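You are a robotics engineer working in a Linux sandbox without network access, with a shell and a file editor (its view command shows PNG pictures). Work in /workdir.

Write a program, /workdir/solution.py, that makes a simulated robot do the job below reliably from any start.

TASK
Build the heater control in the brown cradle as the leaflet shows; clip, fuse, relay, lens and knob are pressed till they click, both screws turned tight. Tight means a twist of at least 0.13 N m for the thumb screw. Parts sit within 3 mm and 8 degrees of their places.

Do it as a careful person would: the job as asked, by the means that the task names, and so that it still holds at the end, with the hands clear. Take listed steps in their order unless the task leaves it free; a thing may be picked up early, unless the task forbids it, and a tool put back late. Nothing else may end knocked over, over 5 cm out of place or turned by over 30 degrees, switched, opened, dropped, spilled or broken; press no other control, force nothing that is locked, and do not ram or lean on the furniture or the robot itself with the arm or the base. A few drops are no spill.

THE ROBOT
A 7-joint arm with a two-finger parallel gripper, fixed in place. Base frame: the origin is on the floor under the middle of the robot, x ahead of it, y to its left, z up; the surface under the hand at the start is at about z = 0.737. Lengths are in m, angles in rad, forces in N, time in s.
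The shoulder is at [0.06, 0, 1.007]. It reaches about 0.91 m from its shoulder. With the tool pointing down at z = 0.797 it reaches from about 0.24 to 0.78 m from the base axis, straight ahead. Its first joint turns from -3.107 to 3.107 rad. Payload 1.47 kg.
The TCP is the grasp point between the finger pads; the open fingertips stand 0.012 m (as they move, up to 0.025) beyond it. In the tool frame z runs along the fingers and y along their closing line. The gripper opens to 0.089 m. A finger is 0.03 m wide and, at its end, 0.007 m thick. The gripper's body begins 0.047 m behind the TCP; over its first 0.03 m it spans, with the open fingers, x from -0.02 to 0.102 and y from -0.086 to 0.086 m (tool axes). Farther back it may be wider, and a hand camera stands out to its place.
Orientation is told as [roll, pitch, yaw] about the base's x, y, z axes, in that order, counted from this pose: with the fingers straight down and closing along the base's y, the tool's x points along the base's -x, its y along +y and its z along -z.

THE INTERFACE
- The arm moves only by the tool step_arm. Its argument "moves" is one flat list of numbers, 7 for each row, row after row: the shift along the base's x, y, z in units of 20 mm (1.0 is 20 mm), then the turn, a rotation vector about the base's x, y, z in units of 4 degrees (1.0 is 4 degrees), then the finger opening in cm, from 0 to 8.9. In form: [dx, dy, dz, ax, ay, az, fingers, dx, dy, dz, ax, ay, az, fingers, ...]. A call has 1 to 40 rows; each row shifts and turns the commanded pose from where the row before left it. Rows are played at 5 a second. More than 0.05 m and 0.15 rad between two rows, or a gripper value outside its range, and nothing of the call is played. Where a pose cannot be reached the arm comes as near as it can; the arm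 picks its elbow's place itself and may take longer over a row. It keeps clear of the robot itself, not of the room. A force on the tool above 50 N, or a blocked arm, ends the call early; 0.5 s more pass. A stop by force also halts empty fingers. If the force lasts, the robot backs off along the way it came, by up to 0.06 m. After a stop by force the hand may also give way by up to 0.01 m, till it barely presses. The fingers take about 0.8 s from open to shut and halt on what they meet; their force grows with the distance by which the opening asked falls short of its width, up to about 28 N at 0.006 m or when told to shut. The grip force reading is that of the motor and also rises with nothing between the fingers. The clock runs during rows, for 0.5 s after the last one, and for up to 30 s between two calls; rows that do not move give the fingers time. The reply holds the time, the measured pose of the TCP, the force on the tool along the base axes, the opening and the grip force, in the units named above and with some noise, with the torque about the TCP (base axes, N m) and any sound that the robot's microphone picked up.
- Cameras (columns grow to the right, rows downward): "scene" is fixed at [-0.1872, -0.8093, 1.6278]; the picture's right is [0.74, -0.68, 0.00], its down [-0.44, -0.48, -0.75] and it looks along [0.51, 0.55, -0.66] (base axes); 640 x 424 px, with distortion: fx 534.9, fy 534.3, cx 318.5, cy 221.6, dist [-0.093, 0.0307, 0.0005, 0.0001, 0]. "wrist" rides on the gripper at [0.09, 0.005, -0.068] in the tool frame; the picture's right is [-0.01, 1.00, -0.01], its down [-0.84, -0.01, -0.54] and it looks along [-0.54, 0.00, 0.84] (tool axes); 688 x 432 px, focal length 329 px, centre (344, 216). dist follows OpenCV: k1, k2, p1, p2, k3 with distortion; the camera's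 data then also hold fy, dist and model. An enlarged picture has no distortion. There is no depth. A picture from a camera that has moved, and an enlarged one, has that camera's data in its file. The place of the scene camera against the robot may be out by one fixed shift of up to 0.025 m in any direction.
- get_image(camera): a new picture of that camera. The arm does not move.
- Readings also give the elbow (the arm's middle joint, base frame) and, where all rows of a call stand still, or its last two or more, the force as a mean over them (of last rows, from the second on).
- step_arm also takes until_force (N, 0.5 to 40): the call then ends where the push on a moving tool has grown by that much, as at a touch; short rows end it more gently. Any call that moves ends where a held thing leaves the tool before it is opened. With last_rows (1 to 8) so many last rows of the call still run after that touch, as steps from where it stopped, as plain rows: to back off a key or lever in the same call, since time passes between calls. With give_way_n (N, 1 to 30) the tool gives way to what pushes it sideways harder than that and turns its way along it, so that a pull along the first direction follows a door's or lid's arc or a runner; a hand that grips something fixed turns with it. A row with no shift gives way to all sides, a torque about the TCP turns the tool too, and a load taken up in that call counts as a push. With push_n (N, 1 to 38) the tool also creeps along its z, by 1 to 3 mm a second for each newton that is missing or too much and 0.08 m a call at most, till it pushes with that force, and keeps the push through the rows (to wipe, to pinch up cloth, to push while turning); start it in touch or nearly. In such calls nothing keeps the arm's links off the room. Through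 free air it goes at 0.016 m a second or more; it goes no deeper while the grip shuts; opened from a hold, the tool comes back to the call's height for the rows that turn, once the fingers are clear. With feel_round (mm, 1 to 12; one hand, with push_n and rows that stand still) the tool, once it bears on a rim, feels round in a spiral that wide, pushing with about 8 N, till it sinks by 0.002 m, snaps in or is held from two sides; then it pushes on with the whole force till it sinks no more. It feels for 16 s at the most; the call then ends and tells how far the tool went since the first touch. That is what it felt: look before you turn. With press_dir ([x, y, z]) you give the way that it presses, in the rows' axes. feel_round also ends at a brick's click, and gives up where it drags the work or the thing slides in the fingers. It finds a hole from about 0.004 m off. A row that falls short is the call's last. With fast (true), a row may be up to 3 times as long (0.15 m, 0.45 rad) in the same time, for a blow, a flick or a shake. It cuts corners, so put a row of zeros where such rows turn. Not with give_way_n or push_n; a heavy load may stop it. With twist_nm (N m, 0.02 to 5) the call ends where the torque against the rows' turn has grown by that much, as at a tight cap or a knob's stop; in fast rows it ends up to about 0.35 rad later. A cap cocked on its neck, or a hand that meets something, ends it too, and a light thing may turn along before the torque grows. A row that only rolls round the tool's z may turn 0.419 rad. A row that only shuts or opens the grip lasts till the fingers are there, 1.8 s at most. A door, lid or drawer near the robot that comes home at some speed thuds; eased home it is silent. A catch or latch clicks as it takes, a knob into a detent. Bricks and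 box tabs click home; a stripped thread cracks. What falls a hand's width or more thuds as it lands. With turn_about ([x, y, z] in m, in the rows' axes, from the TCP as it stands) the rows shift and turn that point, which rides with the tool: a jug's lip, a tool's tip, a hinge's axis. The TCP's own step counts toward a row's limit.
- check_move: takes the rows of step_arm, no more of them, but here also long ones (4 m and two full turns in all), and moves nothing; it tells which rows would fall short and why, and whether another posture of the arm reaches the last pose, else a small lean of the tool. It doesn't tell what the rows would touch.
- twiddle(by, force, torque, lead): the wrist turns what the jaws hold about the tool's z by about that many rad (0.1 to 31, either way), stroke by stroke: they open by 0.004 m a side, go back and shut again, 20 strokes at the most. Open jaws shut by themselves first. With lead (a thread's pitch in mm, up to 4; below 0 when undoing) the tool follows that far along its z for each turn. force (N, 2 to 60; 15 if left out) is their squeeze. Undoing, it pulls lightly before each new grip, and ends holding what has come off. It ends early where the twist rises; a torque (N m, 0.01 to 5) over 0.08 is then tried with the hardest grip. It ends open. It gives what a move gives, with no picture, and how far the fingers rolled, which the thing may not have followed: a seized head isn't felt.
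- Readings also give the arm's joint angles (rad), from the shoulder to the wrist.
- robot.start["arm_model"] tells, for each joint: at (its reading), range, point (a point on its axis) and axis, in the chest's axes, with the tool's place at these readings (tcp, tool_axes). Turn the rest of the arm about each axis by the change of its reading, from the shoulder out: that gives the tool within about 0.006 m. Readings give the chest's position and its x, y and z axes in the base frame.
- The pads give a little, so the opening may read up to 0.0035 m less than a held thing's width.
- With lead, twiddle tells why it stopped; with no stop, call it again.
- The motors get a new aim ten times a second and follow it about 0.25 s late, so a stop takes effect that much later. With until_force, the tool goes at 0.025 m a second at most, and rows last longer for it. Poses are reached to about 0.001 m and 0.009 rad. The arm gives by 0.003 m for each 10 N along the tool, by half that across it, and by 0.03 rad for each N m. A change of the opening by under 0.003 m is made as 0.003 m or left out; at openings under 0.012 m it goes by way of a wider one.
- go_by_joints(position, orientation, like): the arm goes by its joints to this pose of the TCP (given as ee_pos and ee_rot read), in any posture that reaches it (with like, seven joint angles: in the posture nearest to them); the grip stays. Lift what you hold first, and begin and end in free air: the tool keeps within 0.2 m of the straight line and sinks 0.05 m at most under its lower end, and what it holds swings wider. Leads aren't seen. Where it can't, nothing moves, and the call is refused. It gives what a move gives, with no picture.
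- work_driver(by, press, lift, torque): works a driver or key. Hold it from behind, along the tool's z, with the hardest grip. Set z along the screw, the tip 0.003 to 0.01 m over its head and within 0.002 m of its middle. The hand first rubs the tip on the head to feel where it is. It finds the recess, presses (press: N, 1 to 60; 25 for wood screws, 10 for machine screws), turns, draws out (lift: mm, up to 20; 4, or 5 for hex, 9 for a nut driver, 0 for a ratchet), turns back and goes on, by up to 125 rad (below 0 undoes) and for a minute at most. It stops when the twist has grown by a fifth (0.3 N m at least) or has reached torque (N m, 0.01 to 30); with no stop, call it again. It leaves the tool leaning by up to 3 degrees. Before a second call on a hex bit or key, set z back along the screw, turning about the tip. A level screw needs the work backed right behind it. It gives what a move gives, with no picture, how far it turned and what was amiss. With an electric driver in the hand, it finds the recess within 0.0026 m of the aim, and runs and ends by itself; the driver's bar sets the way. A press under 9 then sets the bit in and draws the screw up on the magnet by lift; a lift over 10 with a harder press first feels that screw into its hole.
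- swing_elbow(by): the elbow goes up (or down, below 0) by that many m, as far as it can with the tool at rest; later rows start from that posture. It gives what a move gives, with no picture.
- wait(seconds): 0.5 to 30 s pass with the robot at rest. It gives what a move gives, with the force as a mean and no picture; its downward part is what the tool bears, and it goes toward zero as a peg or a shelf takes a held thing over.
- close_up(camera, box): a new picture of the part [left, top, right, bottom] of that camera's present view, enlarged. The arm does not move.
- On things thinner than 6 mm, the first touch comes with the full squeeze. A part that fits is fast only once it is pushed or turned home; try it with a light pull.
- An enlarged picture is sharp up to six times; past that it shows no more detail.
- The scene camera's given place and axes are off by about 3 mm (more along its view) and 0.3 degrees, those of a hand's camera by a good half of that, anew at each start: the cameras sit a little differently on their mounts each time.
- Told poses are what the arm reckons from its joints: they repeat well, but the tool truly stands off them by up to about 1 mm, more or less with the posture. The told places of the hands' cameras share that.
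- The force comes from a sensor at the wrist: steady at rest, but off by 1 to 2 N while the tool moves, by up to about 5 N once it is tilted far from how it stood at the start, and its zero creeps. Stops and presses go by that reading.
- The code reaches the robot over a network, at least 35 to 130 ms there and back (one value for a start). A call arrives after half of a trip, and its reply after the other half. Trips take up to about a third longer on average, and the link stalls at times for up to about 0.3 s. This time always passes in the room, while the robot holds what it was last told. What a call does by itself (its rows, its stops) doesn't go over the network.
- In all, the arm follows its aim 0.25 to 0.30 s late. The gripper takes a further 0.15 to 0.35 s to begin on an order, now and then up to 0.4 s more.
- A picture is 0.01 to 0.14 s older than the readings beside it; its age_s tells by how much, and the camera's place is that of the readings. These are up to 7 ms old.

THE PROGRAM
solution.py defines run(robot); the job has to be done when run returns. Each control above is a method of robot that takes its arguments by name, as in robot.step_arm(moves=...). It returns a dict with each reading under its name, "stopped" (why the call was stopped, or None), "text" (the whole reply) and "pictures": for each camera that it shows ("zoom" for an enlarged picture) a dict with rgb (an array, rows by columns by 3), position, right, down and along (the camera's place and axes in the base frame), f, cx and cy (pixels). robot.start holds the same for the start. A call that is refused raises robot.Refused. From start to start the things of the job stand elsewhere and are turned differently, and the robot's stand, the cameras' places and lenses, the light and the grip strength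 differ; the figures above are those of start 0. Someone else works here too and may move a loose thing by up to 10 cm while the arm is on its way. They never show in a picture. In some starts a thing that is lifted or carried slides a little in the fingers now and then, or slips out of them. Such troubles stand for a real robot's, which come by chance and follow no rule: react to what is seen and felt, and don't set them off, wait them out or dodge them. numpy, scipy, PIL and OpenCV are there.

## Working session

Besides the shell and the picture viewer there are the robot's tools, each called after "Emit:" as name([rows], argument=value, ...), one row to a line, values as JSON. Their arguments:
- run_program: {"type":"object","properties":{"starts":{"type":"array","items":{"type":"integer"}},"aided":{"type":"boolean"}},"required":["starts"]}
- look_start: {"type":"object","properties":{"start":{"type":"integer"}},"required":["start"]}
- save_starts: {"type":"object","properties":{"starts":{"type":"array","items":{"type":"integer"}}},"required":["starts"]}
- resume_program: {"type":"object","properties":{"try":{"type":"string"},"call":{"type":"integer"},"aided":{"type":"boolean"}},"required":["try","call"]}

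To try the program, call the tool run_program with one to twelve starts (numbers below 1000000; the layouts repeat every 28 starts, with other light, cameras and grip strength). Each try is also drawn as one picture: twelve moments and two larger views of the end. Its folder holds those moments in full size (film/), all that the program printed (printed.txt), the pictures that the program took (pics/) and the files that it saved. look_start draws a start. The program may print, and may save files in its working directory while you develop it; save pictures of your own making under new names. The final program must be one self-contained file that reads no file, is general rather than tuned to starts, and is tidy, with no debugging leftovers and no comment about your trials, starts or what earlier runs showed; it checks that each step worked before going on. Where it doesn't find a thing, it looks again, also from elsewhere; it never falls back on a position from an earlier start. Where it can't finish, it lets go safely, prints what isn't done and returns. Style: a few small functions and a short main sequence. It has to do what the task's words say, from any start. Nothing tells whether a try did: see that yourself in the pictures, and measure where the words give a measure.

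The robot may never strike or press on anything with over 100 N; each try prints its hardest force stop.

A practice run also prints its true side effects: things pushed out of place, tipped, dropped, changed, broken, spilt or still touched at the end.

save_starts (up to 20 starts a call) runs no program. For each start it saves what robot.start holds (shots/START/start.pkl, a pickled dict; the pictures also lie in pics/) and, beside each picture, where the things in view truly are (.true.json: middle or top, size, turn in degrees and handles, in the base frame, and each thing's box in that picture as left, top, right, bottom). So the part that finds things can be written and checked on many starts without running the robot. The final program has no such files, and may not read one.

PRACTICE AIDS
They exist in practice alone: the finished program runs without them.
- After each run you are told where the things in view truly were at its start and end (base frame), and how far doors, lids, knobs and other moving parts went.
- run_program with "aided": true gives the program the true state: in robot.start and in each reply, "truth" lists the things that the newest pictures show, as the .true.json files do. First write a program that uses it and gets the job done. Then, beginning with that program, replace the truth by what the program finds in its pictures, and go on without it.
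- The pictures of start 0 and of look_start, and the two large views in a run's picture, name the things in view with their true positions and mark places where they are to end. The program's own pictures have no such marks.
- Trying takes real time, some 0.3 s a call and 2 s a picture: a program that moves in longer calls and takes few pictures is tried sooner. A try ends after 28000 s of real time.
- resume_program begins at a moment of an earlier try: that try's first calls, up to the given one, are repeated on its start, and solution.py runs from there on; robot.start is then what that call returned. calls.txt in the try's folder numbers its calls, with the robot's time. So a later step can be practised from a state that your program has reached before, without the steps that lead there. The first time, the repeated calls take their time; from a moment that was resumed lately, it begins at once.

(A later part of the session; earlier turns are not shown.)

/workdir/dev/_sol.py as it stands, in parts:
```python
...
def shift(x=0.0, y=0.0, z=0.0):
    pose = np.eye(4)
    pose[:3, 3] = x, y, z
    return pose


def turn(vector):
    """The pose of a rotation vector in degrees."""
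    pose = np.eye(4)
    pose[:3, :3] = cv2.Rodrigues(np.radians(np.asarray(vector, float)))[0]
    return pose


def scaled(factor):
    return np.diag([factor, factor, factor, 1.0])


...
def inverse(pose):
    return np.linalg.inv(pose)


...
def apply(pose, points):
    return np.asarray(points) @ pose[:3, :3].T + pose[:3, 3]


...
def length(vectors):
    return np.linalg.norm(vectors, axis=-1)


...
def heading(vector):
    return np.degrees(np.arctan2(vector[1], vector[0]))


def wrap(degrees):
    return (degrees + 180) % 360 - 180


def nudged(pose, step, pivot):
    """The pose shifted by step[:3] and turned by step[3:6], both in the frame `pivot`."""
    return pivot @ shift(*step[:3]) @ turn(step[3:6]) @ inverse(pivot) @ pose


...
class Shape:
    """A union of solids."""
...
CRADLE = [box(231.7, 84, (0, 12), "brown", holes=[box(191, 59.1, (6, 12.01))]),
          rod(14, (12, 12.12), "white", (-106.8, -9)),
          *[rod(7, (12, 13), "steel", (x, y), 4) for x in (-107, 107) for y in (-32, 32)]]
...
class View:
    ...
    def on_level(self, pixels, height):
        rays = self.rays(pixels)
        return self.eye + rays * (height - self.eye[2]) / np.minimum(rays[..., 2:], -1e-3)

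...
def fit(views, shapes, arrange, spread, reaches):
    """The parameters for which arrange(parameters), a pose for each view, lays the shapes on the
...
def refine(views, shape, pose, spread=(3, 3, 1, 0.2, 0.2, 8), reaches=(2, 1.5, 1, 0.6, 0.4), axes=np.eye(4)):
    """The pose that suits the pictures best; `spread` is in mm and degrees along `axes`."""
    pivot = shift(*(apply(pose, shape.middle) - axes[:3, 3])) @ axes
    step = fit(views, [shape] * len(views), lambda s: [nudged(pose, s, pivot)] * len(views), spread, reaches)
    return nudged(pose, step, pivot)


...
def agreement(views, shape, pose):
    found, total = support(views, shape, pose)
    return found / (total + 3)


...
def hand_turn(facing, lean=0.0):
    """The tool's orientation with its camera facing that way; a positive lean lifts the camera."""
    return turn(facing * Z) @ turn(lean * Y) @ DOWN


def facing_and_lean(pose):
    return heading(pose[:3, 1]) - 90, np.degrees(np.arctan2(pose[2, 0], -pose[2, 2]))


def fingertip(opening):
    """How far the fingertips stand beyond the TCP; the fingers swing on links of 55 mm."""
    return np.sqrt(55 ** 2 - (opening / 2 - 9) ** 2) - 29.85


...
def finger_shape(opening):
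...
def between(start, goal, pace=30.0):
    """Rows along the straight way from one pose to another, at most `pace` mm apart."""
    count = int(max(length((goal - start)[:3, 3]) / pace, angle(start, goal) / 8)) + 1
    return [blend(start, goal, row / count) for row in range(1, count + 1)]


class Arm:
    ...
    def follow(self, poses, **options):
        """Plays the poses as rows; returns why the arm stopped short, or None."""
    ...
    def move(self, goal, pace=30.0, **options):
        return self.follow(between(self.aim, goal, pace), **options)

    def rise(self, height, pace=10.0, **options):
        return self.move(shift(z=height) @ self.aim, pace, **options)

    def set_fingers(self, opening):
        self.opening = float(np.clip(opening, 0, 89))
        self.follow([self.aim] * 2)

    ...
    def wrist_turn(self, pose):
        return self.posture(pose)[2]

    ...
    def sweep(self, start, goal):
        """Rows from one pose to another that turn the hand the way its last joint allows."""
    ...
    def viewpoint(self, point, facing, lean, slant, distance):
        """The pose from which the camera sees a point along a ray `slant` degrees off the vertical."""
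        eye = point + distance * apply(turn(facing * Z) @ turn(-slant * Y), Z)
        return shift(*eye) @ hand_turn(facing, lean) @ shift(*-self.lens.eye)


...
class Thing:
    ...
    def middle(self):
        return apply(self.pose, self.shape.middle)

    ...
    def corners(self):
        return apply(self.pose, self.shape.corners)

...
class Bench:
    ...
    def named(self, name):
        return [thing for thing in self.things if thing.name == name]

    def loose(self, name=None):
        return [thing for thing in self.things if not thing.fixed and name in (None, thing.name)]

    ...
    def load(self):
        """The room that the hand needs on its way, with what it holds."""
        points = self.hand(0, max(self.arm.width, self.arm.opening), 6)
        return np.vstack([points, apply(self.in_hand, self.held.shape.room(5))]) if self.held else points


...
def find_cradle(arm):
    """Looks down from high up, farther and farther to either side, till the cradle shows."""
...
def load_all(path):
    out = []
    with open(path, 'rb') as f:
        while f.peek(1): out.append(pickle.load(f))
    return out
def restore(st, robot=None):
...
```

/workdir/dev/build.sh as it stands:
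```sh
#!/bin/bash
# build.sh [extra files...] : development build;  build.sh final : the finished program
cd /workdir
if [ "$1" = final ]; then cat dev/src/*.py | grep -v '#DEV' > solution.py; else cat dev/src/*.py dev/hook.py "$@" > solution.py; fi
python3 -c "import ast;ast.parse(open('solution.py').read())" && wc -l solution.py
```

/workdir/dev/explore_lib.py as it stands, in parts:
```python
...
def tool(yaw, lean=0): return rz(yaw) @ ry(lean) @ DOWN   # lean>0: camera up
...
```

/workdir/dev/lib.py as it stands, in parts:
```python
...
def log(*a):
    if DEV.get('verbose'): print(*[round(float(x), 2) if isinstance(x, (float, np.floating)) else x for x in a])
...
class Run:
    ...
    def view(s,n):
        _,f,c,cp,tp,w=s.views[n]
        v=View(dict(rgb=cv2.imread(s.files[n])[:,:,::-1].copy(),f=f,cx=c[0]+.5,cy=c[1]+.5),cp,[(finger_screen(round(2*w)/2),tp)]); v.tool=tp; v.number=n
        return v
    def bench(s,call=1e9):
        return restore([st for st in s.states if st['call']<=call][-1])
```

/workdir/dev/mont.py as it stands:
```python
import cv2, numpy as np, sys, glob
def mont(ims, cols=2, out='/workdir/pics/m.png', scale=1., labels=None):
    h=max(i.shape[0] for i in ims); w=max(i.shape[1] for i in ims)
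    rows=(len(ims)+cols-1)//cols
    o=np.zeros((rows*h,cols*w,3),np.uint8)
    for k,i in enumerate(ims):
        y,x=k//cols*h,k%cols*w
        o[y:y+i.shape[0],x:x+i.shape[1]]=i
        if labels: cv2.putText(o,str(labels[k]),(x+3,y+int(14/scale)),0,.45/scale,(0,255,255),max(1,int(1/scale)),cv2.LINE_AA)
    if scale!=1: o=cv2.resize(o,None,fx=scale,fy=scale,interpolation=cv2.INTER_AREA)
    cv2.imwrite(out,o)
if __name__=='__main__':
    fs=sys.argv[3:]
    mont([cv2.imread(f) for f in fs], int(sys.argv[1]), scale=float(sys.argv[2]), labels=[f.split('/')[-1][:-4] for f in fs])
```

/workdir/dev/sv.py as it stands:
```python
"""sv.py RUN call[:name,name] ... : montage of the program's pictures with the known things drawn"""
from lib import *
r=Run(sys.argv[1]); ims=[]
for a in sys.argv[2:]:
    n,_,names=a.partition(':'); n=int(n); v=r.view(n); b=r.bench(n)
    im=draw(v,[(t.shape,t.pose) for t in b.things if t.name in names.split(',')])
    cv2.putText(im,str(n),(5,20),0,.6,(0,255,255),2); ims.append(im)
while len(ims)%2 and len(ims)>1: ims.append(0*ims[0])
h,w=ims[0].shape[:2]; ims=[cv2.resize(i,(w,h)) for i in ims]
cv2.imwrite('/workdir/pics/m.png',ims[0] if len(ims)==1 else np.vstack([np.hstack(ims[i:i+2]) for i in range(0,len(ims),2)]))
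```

View /workdir/pics/m1.png

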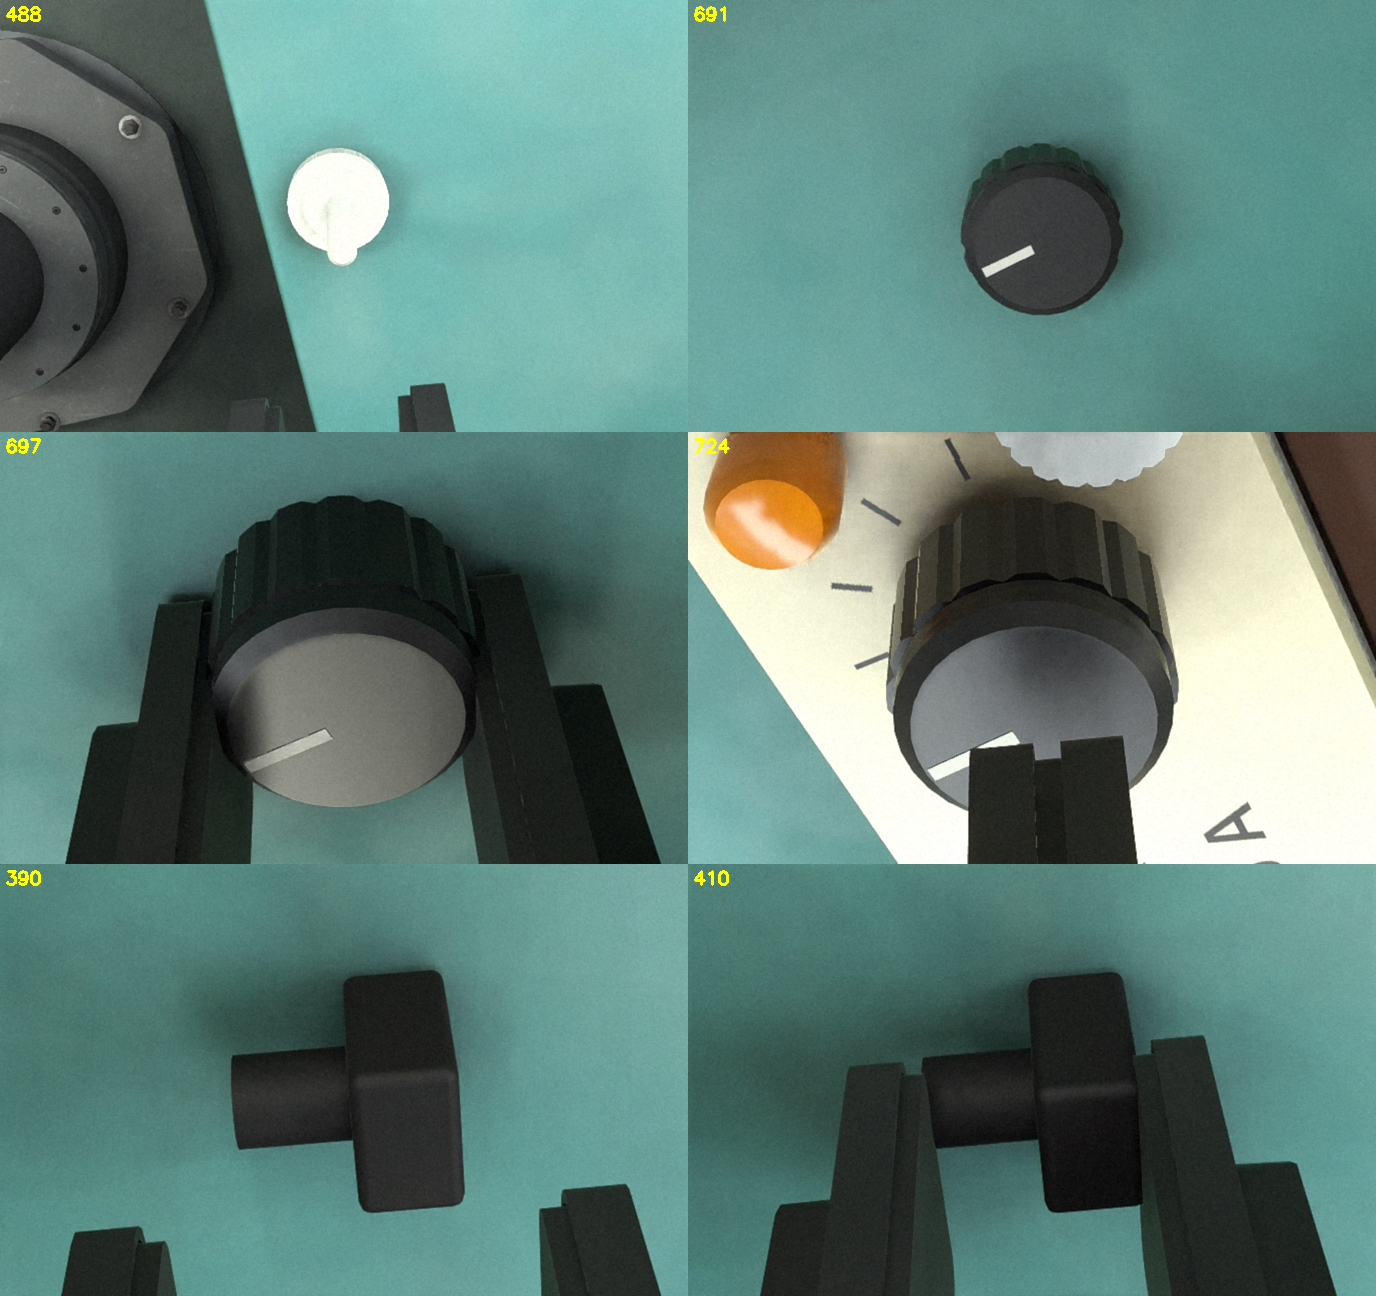

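View /workdir/pics/leaflet.png

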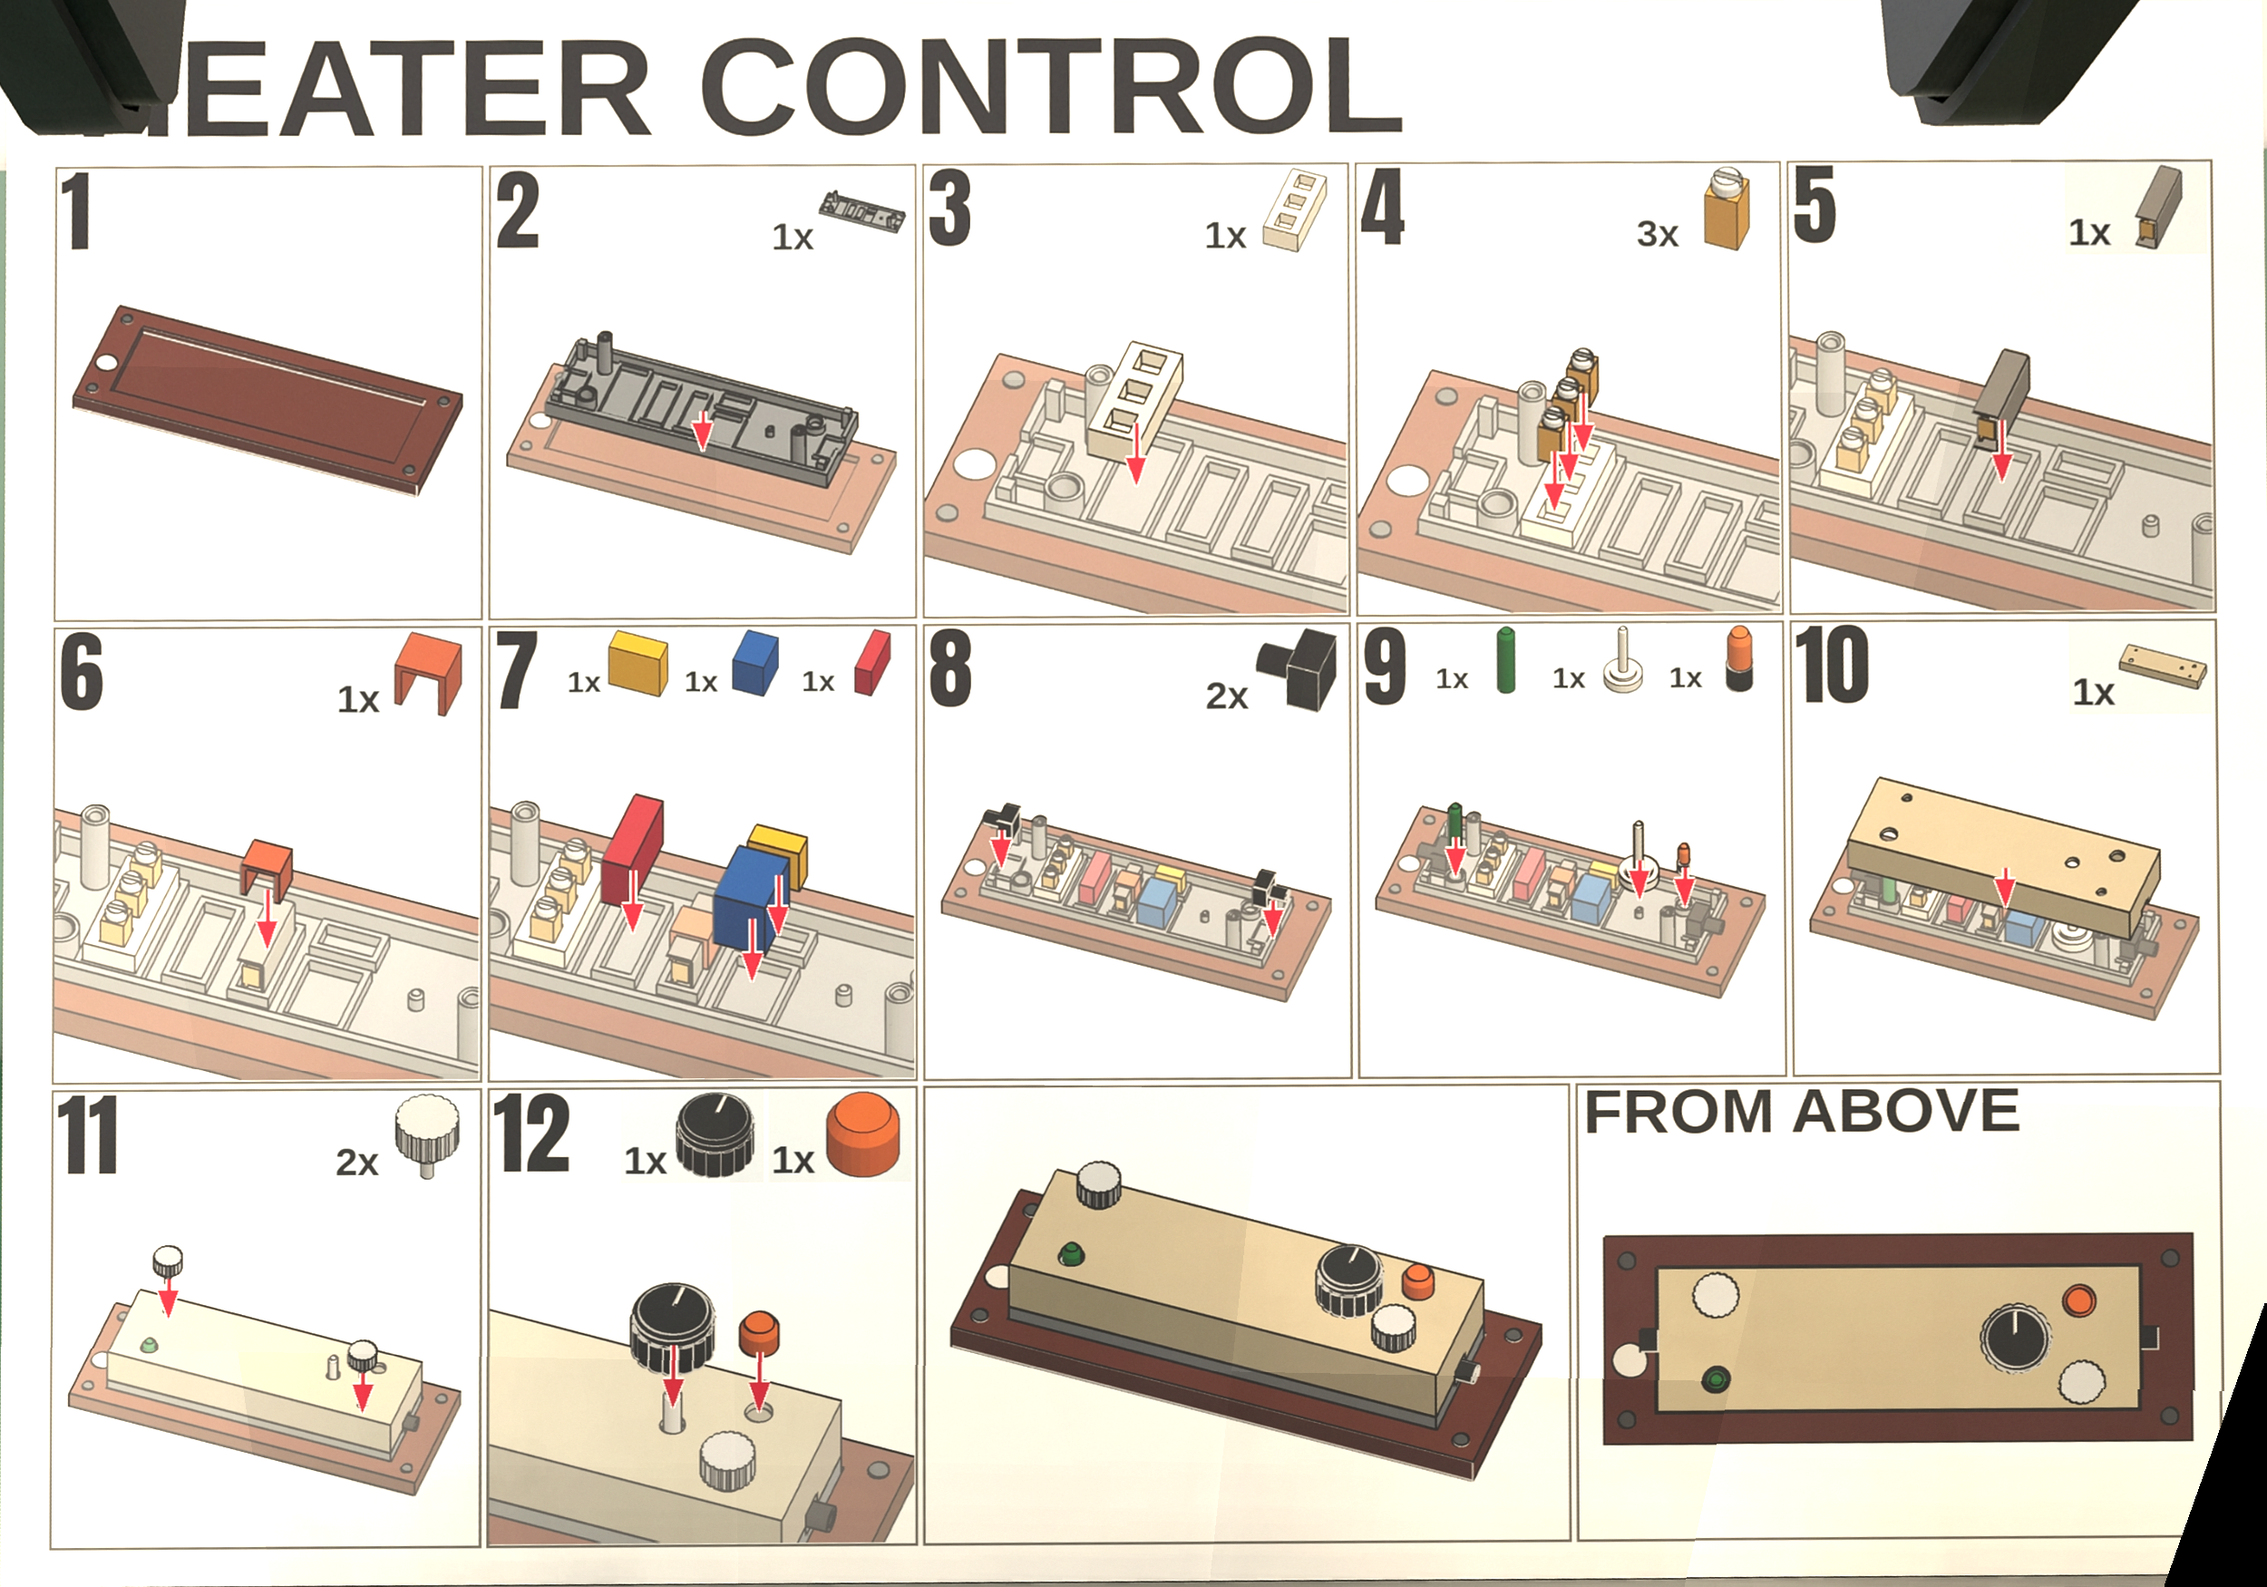

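```bash
cd /workdir/dev; cat > t2.py <<'E'
from lib import *
import re
r=Run('028_start2'); b=r.bench(); k=b.named('knob')[0]
print('frame',heading(b.frame[:3,0]),'scale',b.scale,'level',b.level)
def pointer(n,z):
    v=r.view(n); g=v.rgb.mean(2); 
    c={691:(320,262),697:(288,320),724:(262,334)}[n]
    m=np.zeros((g.shape[0]+2,g.shape[1]+2),np.uint8); cv2.floodFill(np.uint8(cv2.GaussianBlur(g,(0,0),1)),m,c,0,25,60,cv2.FLOODFILL_FIXED_RANGE|cv2.FLOODFILL_MASK_ONLY)
    P=v.on_level(np.argwhere(m[1:-1,1:-1])[:,::-1],z)[:,:2]; (x,y),s,a=cv2.minAreaRect(np.float32(P)); print(n,len(P),np.round(s,2),round(a,1),'tool facing',round(facing_and_lean(v.tool)[0],1))
pointer(691,b.level+18.4); pointer(697,b.level+18.4); pointer(724,k.corners[:,2].max()+2.2)
for run in ('028_start2','028_start10'):
    r=Run(run); L=open(r.dir+'/log.txt').read().split('\n')
    for i,l in enumerate(L):
        m=re.search(r' take (\S+) (\d+)',l)
        if not m: continue
        h=[re.search(r' hold \S+ (\d+)',x) for x in L[i:i+8]]; h=[x for x in h if x]
        if not h or 'TROUBLE' in ''.join(L[i:i+4]): continue
        n1,n2=int(m[2]),int(h[0][1]); st=[s for s in r.states if s['call']<n1][-1]; n0=min(n for n in r.views if n>st['call'])
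        b=restore(st); vs=[r.view(n) for n in (n0,n1,n2)]
        if not b.loose(m[1]): continue
        t=min(b.loose(m[1]),key=lambda t:length(t.middle-vs[2].tool[:3,3])); ax=hand_turn(facing_and_lean(vs[2].tool)[0])
        foot=t.corners[:,2].min()-b.level
        if foot>3 or m[1] in 'screw spindle lamp knob lens cover': continue
        p=refine(vs[:2],t.shape,shift(z=-foot)@t.pose,(3,3,.02,.1,.1,6),(4,3,2,1.5,1,.6,.4))
        d=lambda q:(ax[:3,:3].T@apply(q-p,t.shape.middle)).round(1)[[0,2]]
        out=[d(refine([v],t.shape,p,(2,2,.02,.1,.1,3))) for v in vs]+[d(refine(w,t.shape,p,(2,2,2,.1,.1,3))) for w in (vs[:2],vs[1:2],vs[2:])]
        print(m[1][:6],n1,round(length(t.middle[:2]-b.arm.shoulder[:2])),round(b.arm.wrist_turn(vs[2].tool)),round(wrap(facing_and_lean(vs[0].tool)[0]-facing_and_lean(vs[2].tool)[0])),re.sub(' +',' ',' '.join(map(str,out))).replace('[ ','[').replace(' ]',']'))
E
python3 t2.py; python3 sv.py 028_start10 363:fuse 493:spindle
```

```text
frame -51.809682712628835 scale 1.0245128926868634 level 734.9004440150663
691 388 [1.33 9.08] 41.6 tool facing -160.1
697 740 [1.59 7.01] 42.4 tool facing -161.9
724 456 [4.27 1.37] 41.9 tool facing -251.8
chassi 83 701 -10 46 [0.2 0.] [-0.4 0.] [-1. 0.] [0.1 -0.4] [-0.6 0.4] [-1. 0.2]
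block 100 699 -30 52 [0.1 -0.] [-0.6 -0.] [-0.9 -0.] [0.2 -1.] [-0.2 -0.5] [-0.7 -0.2]
termin 118 371 -120 -61 [0.1 -0.] [-0.3 -0.] [-1.2 -0.] [0.1 -0.4] [0.1 -0.6] [-0.6 -0.7]
termin 137 659 -108 -48 [0. -0.] [-0.7 -0.] [-1.4 -0.] [0.2 -1.1] [-0.2 -0.6] [-0.8 -0.7]
termin 157 402 115 63 [-0. -0.] [-0.8 -0.] [-1.3 -0.] [0.1 -1.3] [-0.5 -0.4] [-0.8 -0.5]
cut-ou 187 595 14 41 [0. 0.] [-1. -0.] [-1.4 -0.] [0.2 -1.1] [-0.6 -0.4] [-1. -0.6]
clip 214 640 135 36 [-0.1 -0.] [0.1 0.] [-0.4 -0.] [-0.1 0.3] [0.1 0.1] [-0.4 -0.6]
clip 228 623 99 49 [0.2 0.] [-0.4 0.] [-1.5 0.] [0.3 -0.7] [-0.8 0.6] [-2.8 1.3]
capaci 258 631 8 4 [0.2 -0.] [-0.7 -0.] [-1.1 -0.] [0.5 -1.4] [0.1 -1.] [-0.6 -0.6]
relay 280 505 0 -59 [0.7 -0.] [0. -0.] [-0.5 -0.] [0.8 -0.9] [0.1 -0.1] [-0.2 -0.2]
relay 293 595 106 160 [0. -0.] [-1.2 -0.] [-2.2 -0.] [-0.2 -0.9] [-0.9 -0.3] [-0.7 -0.9]
relay 306 621 107 -30 [0.1 -0.] [-0. 0.] [-0.7 -0.] [0.1 -0.3] [-0.1 0.2] [-0.4 -0.4]
fuse 346 665 -84 -168 [0. -0.] [-1.3 -0.] [-2. -0.] [-0.2 -0.9] [-1.2 -0.1] [-1.9 -0.1]
fuse 360 613 -82 49 [-0. -0.] [-0.6 -0.] [-1.8 -0.] [0.1 -0.9] [-0.6 -0.] [-1.1 -0.6]
gromme 406 425 -129 -16 [0. -0.] [-0.6 -0.] [-0.9 -0.] [0.3 -1.2] [-0.3 -0.4] [-0.6 -0.3]
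gromme 442 504 157 111 [0. -0.] [-1. -0.] [-1.5 -0.] [-0.1 -1.] [-0.7 -0.4] [-1.2 -0.3]
chassi 75 467 -13 83 [0.1 0.] [-0.1 -0.] [-0.3 -0.] [-0. 0.3] [-0.1 -0.] [-0.3 -0.2]
block 94 395 -21 -72 [0.1 -0.] [-0.3 -0.] [-0.5 0.] [0.1 -0.5] [-0.2 -0.1] [-0.7 0.2]
termin 111 464 -15 52 [0. 0.] [-0.8 -0.] [-0.8 -0.] [0.1 -0.9] [-0.7 -0.2] [-0.7 -0.1]
termin 131 512 127 63 [0. 0.] [-0.8 -0.] [-1.1 -0.] [0.1 -1.2] [-0.6 -0.3] [-0.7 -0.5]
termin 151 541 59 20 [0. 0.] [-0.5 -0.] [-0.8 -0.] [0.2 -1.] [-0.3 -0.3] [-0.3 -0.5]
cut-ou 172 651 107 108 [0.1 0.] [-0.4 -0.] [-1. 0.] [0.1 -0.8] [-1.5 1.8] [-4.1 3.5]
clip 228 520 -97 31 [0.4 -0.] [-0.1 0.] [-0.5 0.] [0.5 -0.7] [-0.3 0.2] [-2.3 1.5]
capaci 257 563 -106 -69 [0. -0.] [-0.2 -0.] [-0.7 -0.] [0.1 -0.4] [0. -0.3] [-0.4 -0.3]
relay 282 698 -93 -127 [0.3 -0.] [-0.8 -0.] [-1.1 -0.] [0.1 -0.9] [-0.7 -0.1] [-0.7 -0.3]
relay 299 612 -4 51 [0.2 -0.] [-0.9 -0.] [-0.9 0.] [0.2 -1.] [-0.7 -0.1] [-1. 0.1]
relay 313 612 86 -39 [0. -0.] [1.9 0.] [1.5 0.] [-0.3 2.6] [-2.1 4.9] [-3.6 4.9]
fuse 350 356 8 -46 [0. -0.] [-1.2 -0.] [-1.5 -0.] [0.3 -1.7] [-0.9 -0.4] [-1.1 -0.3]
fuse 367 372 43 71 [0.1 -0.] [-1.9 -0.] [-3. -0.] [0.2 -0.9] [-1.4 -0.3] [-2.5 -0.2]
fuse 380 386 0 -129 [0.3 -0.] [-0.5 -0.] [-0.9 -0.] [0.1 -0.9] [-0.4 -0.] [-0.9 -0.]
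gromme 409 307 61 37 [0. -0.] [-0.8 -0.] [-1.7 -0.] [0.2 -1.1] [-0.5 -0.4] [-1.2 -0.4]
gromme 445 242 -6 -75 [0. -0.] [-1. -0.] [-1.4 -0.] [0.1 -1.2] [-0.5 -0.6] [-1. -0.3]
```

View /workdir/pics/m.png

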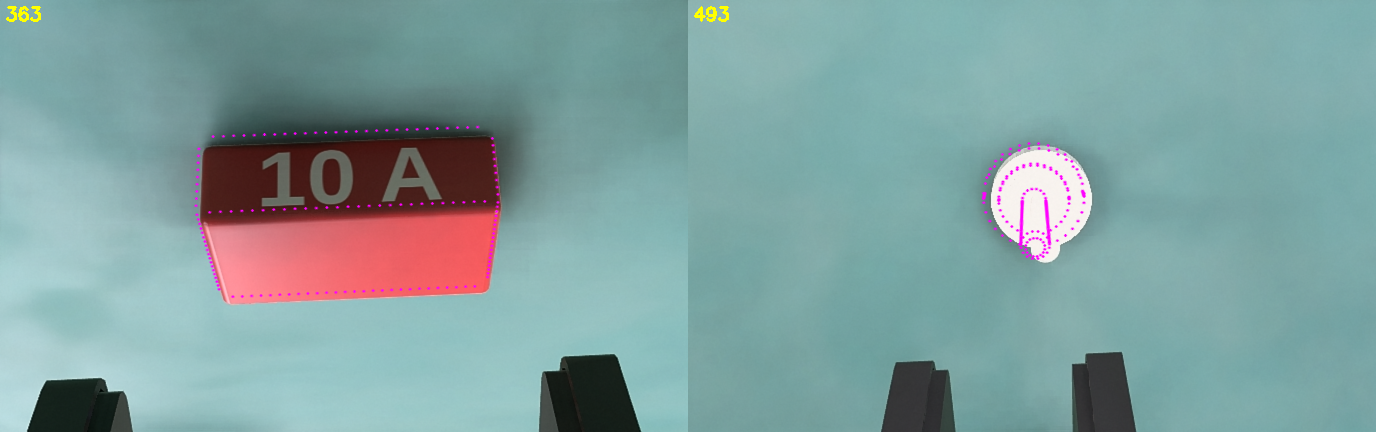

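```bash
cd /workdir/dev; cat > t2.py <<'E'
from lib import *
import re,json
for d in sorted(glob.glob('/workdir/runs/0[12]*')):
    try: L=open(d+'/log.txt').read(); st=load_all(d+'/states.pkl')[0]
    except Exception: continue
    m=re.search(r' cal \[(.*?)\]',L)
    if not m: continue
    s=int(d.split('start')[1]); z=[]
    for f in glob.glob(f'/workdir/shots/{s}/pics/*scene*.true.json'):
        t=json.load(open(f)); t=t['things'] if isinstance(t,dict) else t
        for n,h in (('block',13),('spindle',52.4),('cover',27),('capacitor',19),('grommet',18),('cut-out',18),('fuse',10),('relay',18),('clip',12)):
            for x in t:
                if n in x['name']: z+= [x['centre'][2]*1000-h/2*st['scale'], x['foot_top_z'][1]*1000-h*st['scale']]
    z=np.array(z); z=z[abs(z-np.median(z))<1]
    print(d[-12:], round(st['scale'],4), 'level-true',round(st['frame'][2,3]-z.mean(),2), np.array(m[1].split(),float)[7:], re.findall(r'press True \[.*? (\S+) ?\]',L))
E
python3 t2.py; python3 sv.py 028_start2 8:cradle 10:cradle 2>&1 | tail -1; grep -n close_up ../runs/028_start2/calls.txt | head -9 | tr '\n' ' '
```

```text
/014_start12 0.9373 level-true -0.23 [ 0.82  1.01 -1.19  0.11 -0.05 -0.02] []
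s/014_start3 0.9866 level-true -0.28 [-0.88  2.51 -2.77  0.23 -0.11  0.09] []
s/014_start4 0.9594 level-true 0.19 [-1.47  0.93 -3.09  0.2   0.01 -0.15] []
s/014_start6 0.9617 level-true -0.72 [-0.44 -0.3   1.34 -0.06 -0.11 -0.19] []
s/014_start7 0.9904 level-true 0.43 [-0.86  2.21 -5.55  0.09  0.15  0.03] []
s/015_start0 1.0116 level-true -0.61 [-0.79  1.16 -4.54  0.12 -0.13  0.  ] []
s/018_start0 1.0097 level-true -0.5 [-0.93  1.08 -4.4   0.12 -0.11  0.05] []
/018_start10 1.0072 level-true -1.42 [ 0.8  -0.22 -0.11  0.1  -0.18  0.12] []
s/027_start0 1.0119 level-true -1.19 [-0.6   1.2  -4.28  0.21 -0.19  0.03] ['0.53', '0.78']
/027_start10 1.0075 level-true -1.63 [ 1.27 -0.    0.1   0.2  -0.3   0.13] []
/028_start10 1.0059 level-true -1.21 [ 1.47  0.52  0.1   0.28 -0.37  0.1 ] ['14.8', '0.73', '0.65']
s/028_start2 1.0245 level-true -1.12 [-1.67 -0.01 -3.37  0.22  0.11 -0.12] ['0.71', '0.78', '0.96', '14.3', '2.3']
IndexError: list index out of range
8:8 16.0 s close_up 10:10 20.5 s close_up 12:12 24.9 s close_up 14:14 27.0 s close_up 16:16 31.5 s close_up 18:18 36.0 s close_up 20:20 37.5 s close_up 22:22 39.4 s close_up 24:24 41.1 s close_up 
```

```bash
cd /workdir/dev; cat > x.py <<'E'
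def run(robot):
    arm=Arm(robot); rough=next(find_cradle(arm)); rec=dict(rough=rough,views=[])
    for end, twists in ((-70, (60, 180, 300)), (70, (300, 180, 60))):
        point = apply(rough, (end, 0, 12))
        for twist in twists:
            f=heading(point - arm.shoulder) + twist
            for tag,goal in (('h',shift(*(point + 120 * Z)) @ hand_turn(f)),('l',shift(*(point + 80 * Z)) @ hand_turn(f)),('v',arm.viewpoint(point,f,20,8,200))):
                above = shift(z=max(0,arm.aim[2, 3] - goal[2, 3])) @ goal
                arm.follow([*arm.sweep(arm.aim, above), *between(above, goal), goal])
                rec['views'].append((tag,arm.view(point, 60).number))
    arm.move(shift(*(point + 120 * Z)) @ hand_turn(f))
    for opening in (12, 40, 70, 88, 0):
        arm.set_fingers(opening)
        rec['views'].append((f'f{opening}',arm.view(apply(arm.pose, 12 * Z), 24 + opening / 5).number))
    rec['touch']=[]
    for x in (50,0,-50):
        p=apply(rough,(x,0,6)); arm.move(shift(*(p+55*Z))@hand_turn(f)); arm.rise(-50,2,until_force=2); arm.rise(2); arm.rise(-4,.3,until_force=2)
        rec['touch'].append((arm.pose[2,3]-fingertip(0),arm.force[2])); arm.rise(30)
    pickle.dump(rec,open('rec.pkl','wb'))
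E
./build.sh dev/x.py
```

```text
1871 solution.py
```

Emit:
run_program(starts=[0,2,4,10])

```text
start 0: the program ran to its end; ended at 86 s after 66 calls; force stops 0; side effects: none; picture: runs/029_start0/film.png
truly, at the start (base frame, m): grey chassis middle [0.594, 0.215, 0.755], turned 2.0 degrees; ceramic terminal block middle [0.528, 0.296, 0.743], turned 50.0 degrees; brass terminal middle [0.305, -0.435, 0.748], turned -151.0 degrees; brass terminal middle [0.354, 0.001, 0.748], turned 111.0 degrees; brass terminal middle [0.509, -0.196, 0.741], turned 174.0 degrees; bimetal cut-out middle [0.416, 0.068, 0.746], turned -142.0 degrees; yellow capacitor middle [0.404, 0.164, 0.746], turned -98.0 degrees; cord grommet middle [0.426, 0.311, 0.746], turned -35.0 degrees; cord grommet middle [0.643, 0.006, 0.746], turned 21.0 degrees; neon lamp middle [0.259, -0.347, 0.75], turned -47.0 degrees; white cam spindle middle [0.367, 0.075, 0.763], turned -58.0 degrees; green reset plunger middle [0.395, -0.341, 0.766], turned -94.0 degrees; cream cover middle [0.6, -0.2, 0.751], turned 90.0 degrees; copper saddle clip middle [0.331, -0.146, 0.743], turned 158.0 degrees; red fuse carrier middle [0.31, 0.038, 0.742], turned -134.0 degrees; blue relay middle [0.581, 0.011, 0.746], turned -11.0 degrees
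truly, at the end (base frame, m): grey chassis middle [0.594, 0.215, 0.755], turned 2.0 degrees; ceramic terminal block middle [0.528, 0.296, 0.743], turned 50.0 degrees; brass terminal middle [0.305, -0.435, 0.748], turned -151.0 degrees; brass terminal middle [0.354, 0.001, 0.748], turned 111.0 degrees; bimetal cut-out middle [0.416, 0.068, 0.746], turned -142.0 degrees; yellow capacitor middle [0.404, 0.164, 0.746], turned -98.0 degrees; cord grommet middle [0.426, 0.311, 0.746], turned -35.0 degrees; cord grommet middle [0.643, 0.006, 0.746], turned 21.0 degrees; neon lamp middle [0.259, -0.347, 0.75], turned -47.0 degrees; white cam spindle middle [0.367, 0.075, 0.763], turned -58.0 degrees; green reset plunger middle [0.395, -0.341, 0.766], turned -94.0 degrees; cream cover middle [0.6, -0.2, 0.751], turned 90.0 degrees; copper saddle clip middle [0.331, -0.146, 0.743], turned 158.0 degrees; red fuse carrier middle [0.31, 0.038, 0.742], turned -134.0 degrees; blue relay middle [0.581, 0.011, 0.746], turned -11.0 degrees; thumb screw middle [0.555, -0.366, 0.746], turned 88.0 degrees

start 2: the program ran to its end; ended at 97 s after 68 calls; force stops 0; side effects: none; picture: runs/029_start2/film.png
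truly, at the start (base frame, m): grey chassis middle [0.368, 0.628, 0.755], turned -106.0 degrees; ceramic terminal block middle [0.204, 0.682, 0.743], turned -72.0 degrees; brass terminal middle [0.669, 0.248, 0.747], turned -142.0 degrees; brass terminal middle [0.453, 0.076, 0.747], turned 77.0 degrees; brass terminal middle [0.332, 0.25, 0.747], turned -109.0 degrees; bimetal cut-out middle [0.235, 0.568, 0.745], turned -31.0 degrees; yellow capacitor middle [0.132, 0.626, 0.746], turned 75.0 degrees; cord grommet middle [0.349, 0.313, 0.745], turned -80.0 degrees; cord grommet middle [0.267, 0.458, 0.745], turned 179.0 degrees; neon lamp middle [0.424, 0.161, 0.749], turned 96.0 degrees; white cam spindle middle [0.245, 0.36, 0.763], turned -27.0 degrees; green reset plunger middle [0.598, 0.125, 0.766], turned -52.0 degrees; cream cover middle [0.838, 0.189, 0.75], turned -77.0 degrees; copper saddle clip middle [0.472, 0.487, 0.742], turned -86.0 degrees; red fuse carrier middle [0.455, 0.534, 0.741], turned -32.0 degrees; blue relay middle [0.315, 0.434, 0.745], turned 59.0 degrees
truly, at the end (base frame, m): grey chassis middle [0.368, 0.628, 0.755], turned -106.0 degrees; ceramic terminal block middle [0.204, 0.682, 0.743], turned -72.0 degrees; brass terminal middle [0.669, 0.248, 0.747], turned -142.0 degrees; brass terminal middle [0.453, 0.076, 0.747], turned 77.0 degrees; brass terminal middle [0.332, 0.25, 0.747], turned -109.0 degrees; bimetal cut-out middle [0.235, 0.568, 0.745], turned -31.0 degrees; yellow capacitor middle [0.132, 0.626, 0.746], turned 75.0 degrees; cord grommet middle [0.349, 0.313, 0.745], turned -80.0 degrees; cord grommet middle [0.267, 0.458, 0.745], turned 179.0 degrees; neon lamp middle [0.424, 0.161, 0.749], turned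 96.0 degrees; white cam spindle middle [0.245, 0.36, 0.763], turned -27.0 degrees; green reset plunger middle [0.598, 0.125, 0.766], turned -52.0 degrees; cream cover middle [0.838, 0.189, 0.75], turned -77.0 degrees; copper saddle clip middle [0.472, 0.487, 0.742], turned -86.0 degrees; red fuse carrier middle [0.455, 0.534, 0.741], turned -32.0 degrees; blue relay middle [0.315, 0.434, 0.745], turned 59.0 degrees

start 4: the program ran to its end; ended at 100 s after 70 calls; force stops 0; side effects: none; picture: runs/029_start4/film.png
truly, at the start (base frame, m): grey chassis middle [0.274, 0.715, 0.761], turned 84.0 degrees; ceramic terminal block middle [0.153, 0.577, 0.749], turned 175.0 degrees; brass terminal middle [0.584, 0.459, 0.753], turned -74.0 degrees; brass terminal middle [0.365, 0.386, 0.753], turned 152.0 degrees; brass terminal middle [0.548, 0.532, 0.753], turned -72.0 degrees; bimetal cut-out middle [0.326, 0.464, 0.752], turned 25.0 degrees; yellow capacitor middle [0.092, 0.517, 0.752], turned 149.0 degrees; cord grommet middle [0.195, 0.622, 0.752], turned 0.0 degrees; cord grommet middle [0.006, 0.603, 0.752], turned -128.0 degrees; neon lamp middle [0.652, 0.125, 0.755], turned -107.0 degrees; white cam spindle middle [0.259, 0.411, 0.768], turned 160.0 degrees; green reset plunger middle [0.57, 0.267, 0.771], turned -41.0 degrees; cream cover middle [0.646, 0.34, 0.756], turned 98.0 degrees; copper saddle clip middle [0.201, 0.539, 0.749], turned 107.0 degrees; red fuse carrier middle [0.534, 0.489, 0.748], turned 127.0 degrees; blue relay middle [0.211, 0.473, 0.752], turned -122.0 degrees
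truly, at the end (base frame, m): grey chassis middle [0.274, 0.715, 0.761], turned 84.0 degrees; ceramic terminal block middle [0.153, 0.577, 0.749], turned 175.0 degrees; brass terminal middle [0.584, 0.459, 0.753], turned -74.0 degrees; brass terminal middle [0.365, 0.386, 0.753], turned 152.0 degrees; brass terminal middle [0.548, 0.532, 0.753], turned -72.0 degrees; bimetal cut-out middle [0.326, 0.464, 0.752], turned 25.0 degrees; yellow capacitor middle [0.092, 0.517, 0.752], turned 149.0 degrees; cord grommet middle [0.195, 0.622, 0.752], turned 0.0 degrees; cord grommet middle [0.006, 0.603, 0.752], turned -128.0 degrees; neon lamp middle [0.652, 0.125, 0.755], turned -107.0 degrees; white cam spindle middle [0.259, 0.411, 0.768], turned 160.0 degrees; green reset plunger middle [0.57, 0.267, 0.771], turned -41.0 degrees; cream cover middle [0.646, 0.34, 0.756], turned 98.0 degrees; copper saddle clip middle [0.201, 0.539, 0.749], turned 107.0 degrees; red fuse carrier middle [0.534, 0.489, 0.748], turned 127.0 degrees; blue relay middle [0.211, 0.473, 0.752], turned -122.0 degrees

start 10: the program ran to its end; ended at 87 s after 66 calls; force stops 0; side effects: none; picture: runs/029_start10/film.png
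truly, at the start (base frame, m): grey chassis middle [0.486, 0.19, 0.754], turned 37.0 degrees; ceramic terminal block middle [0.31, 0.306, 0.742], turned 72.0 degrees; brass terminal middle [0.571, 0.021, 0.746], turned -33.0 degrees; brass terminal middle [0.6, -0.018, 0.746], turned -150.0 degrees; brass terminal middle [0.521, -0.057, 0.746], turned 9.0 degrees; bimetal cut-out middle [0.569, 0.407, 0.745], turned 112.0 degrees; yellow capacitor middle [0.47, 0.386, 0.745], turned -31.0 degrees; cord grommet middle [0.365, 0.035, 0.745], turned 13.0 degrees; cord grommet middle [0.296, -0.053, 0.745], turned -95.0 degrees; neon lamp middle [0.32, -0.437, 0.748], turned -94.0 degrees; white cam spindle middle [0.413, 0.414, 0.762], turned -107.0 degrees; green reset plunger middle [0.418, -0.26, 0.765], turned -87.0 degrees; cream cover middle [0.57, -0.302, 0.749], turned -11.0 degrees; copper saddle clip middle [0.406, -0.115, 0.742], turned 168.0 degrees; red fuse carrier middle [0.349, 0.21, 0.741], turned 26.0 degrees; blue relay middle [0.72, 0.231, 0.745], turned -142.0 degrees
truly, at the end (base frame, m): grey chassis middle [0.486, 0.19, 0.754], turned 37.0 degrees; ceramic terminal block middle [0.31, 0.306, 0.742], turned 72.0 degrees; brass terminal middle [0.571, 0.021, 0.746], turned -33.0 degrees; brass terminal middle [0.6, -0.018, 0.746], turned -150.0 degrees; brass terminal middle [0.521, -0.057, 0.746], turned 9.0 degrees; bimetal cut-out middle [0.569, 0.407, 0.745], turned 112.0 degrees; yellow capacitor middle [0.47, 0.386, 0.745], turned -31.0 degrees; cord grommet middle [0.365, 0.035, 0.745], turned 13.0 degrees; cord grommet middle [0.296, -0.053, 0.745], turned -95.0 degrees; neon lamp middle [0.32, -0.437, 0.748], turned -94.0 degrees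; white cam spindle middle [0.413, 0.414, 0.762], turned -107.0 degrees; green reset plunger middle [0.418, -0.26, 0.765], turned -87.0 degrees; cream cover middle [0.57, -0.302, 0.749], turned -11.0 degrees; copper saddle clip middle [0.406, -0.115, 0.742], turned 168.0 degrees; red fuse carrier middle [0.349, 0.21, 0.741], turned 26.0 degrees; blue relay middle [0.72, 0.231, 0.745], turned -142.0 degrees
```

```bash
cd /workdir/dev; cat > t2.py <<'E'
from lib import *
def cal(r,rec,tags,rot=0.1,verbose=False):
    rough=rec['rough']; cv=[r.view(n) for t,n in rec['views'] if t in tags and t[0]!='f']; fv=[(r.view(n),r.views[n][5]) for t,n in rec['views'] if t in tags and t[0]=='f']
    for v,_ in fv: v.screens=[]
    views=cv+[v for v,_ in fv]; shapes=[Shape(CRADLE)]*len(cv)+[finger_shape(w) for _,w in fv]; hands=[v.tool for v,_ in fv]
    cradle=lambda x: nudged(rough,x,shift(*rough[:3,3]))@scaled(1+x[6]/100); corr=lambda x: shift(*x[7:10])@turn(x[10:])
    arrange=lambda x:[v.pose@inverse(v.pose@corr(x))@p for v,p in zip(views,[cradle(x)]*len(cv)+hands)]
    x=fit(views,shapes,arrange,(10,10,10,.1,.1,5,4,2,2,3,rot,rot,rot),(10,8,6,4,3,2,1.5,1,.6,.4,.3))
    p=cradle(x); s=length(p[:3,0]); floor=np.mean([z for z,f in rec['touch']])
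    print(f'  {" ".join(tags):22s} lvl-touch {p[2,3]+6*s-floor:5.2f} s {s:.4f}',x[7:],'tilt',x[3:5],round(np.mean([agreement([v],sh,q) for v,sh,q in zip(views,shapes,arrange(x))]),3))
if __name__=='__main__':
  for s in sys.argv[1:]:
    r=Run(f'029_start{s}'); rec=pickle.load(open(r.dir+'/rec.pkl','rb')); print(s,np.array(rec['touch']).T.round(1).tolist())
    for tags in ('h f12 f40 f70','l v','l v f12 f40 f70'): cal(r,rec,tags.split())
E
python3 t2.py 0 2 > o1 & python3 t2.py 4 10 > o2; wait; cat o1 o2
```

```text
0 [[742.9, 742.8, 742.8], [0.1, 0.4, 0.3]]
  h f12 f40 f70          lvl-touch -0.96 s 1.0117 [-1.17  1.18 -4.5   0.17 -0.05  0.08] tilt [ 0.03 -0.04] 0.766
  l v                    lvl-touch  0.63 s 1.0131 [-0.57  1.41 -6.17  0.07 -0.18  0.04] tilt [-0.1  0. ] 0.782
  l v f12 f40 f70        lvl-touch  0.38 s 1.0114 [-1.34  1.56 -5.21  0.15  0.03  0.  ] tilt [-0.03 -0.01] 0.748
2 [[742.4, 742.0, 742.1], [0.6, 0.8, 0.6]]
  h f12 f40 f70          lvl-touch -0.78 s 1.0226 [-1.84 -0.51 -3.06  0.05  0.14 -0.03] tilt [-0.05 -0.07] 0.803
  l v                    lvl-touch  0.19 s 1.0238 [-1.15 -0.81 -4.09 -0.1  -0.06 -0.08] tilt [-0.   -0.04] 0.813
  l v f12 f40 f70        lvl-touch -0.07 s 1.0226 [-1.8  -0.61 -3.26 -0.03  0.11 -0.04] tilt [-0.01 -0.04] 0.79
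4 [[748.7, 749.1, 749.0], [0.1, 0.2, 0.3]]
  h f12 f40 f70          lvl-touch  1.27 s 0.9593 [-1.3   0.93 -4.14  0.08 -0.02 -0.05] tilt [-0.13 -0.12] 0.748
  l v                    lvl-touch  0.16 s 0.9602 [-1.36  0.13 -3.39  0.02 -0.02 -0.14] tilt [-0.06 -0.1 ] 0.772
  l v f12 f40 f70        lvl-touch  0.15 s 0.9599 [-1.51  0.39 -3.25  0.1   0.02 -0.13] tilt [-0.03 -0.14] 0.758
10 [[741.7, 741.7, 741.7], [0.1, 0.2, 0.5]]
  h f12 f40 f70          lvl-touch -1.19 s 1.0085 [ 1.16  0.57 -0.35  0.32 -0.23  0.15] tilt [-0.09 -0.05] 0.793
  l v                    lvl-touch  0.21 s 1.0084 [ 0.78 -0.28 -1.39 -0.06 -0.11  0.14] tilt [-0.07 -0.03] 0.822
  l v f12 f40 f70        lvl-touch  0.07 s 1.0068 [ 1.2   0.34 -0.5   0.13 -0.24  0.15] tilt [-0.02 -0.03] 0.784
```

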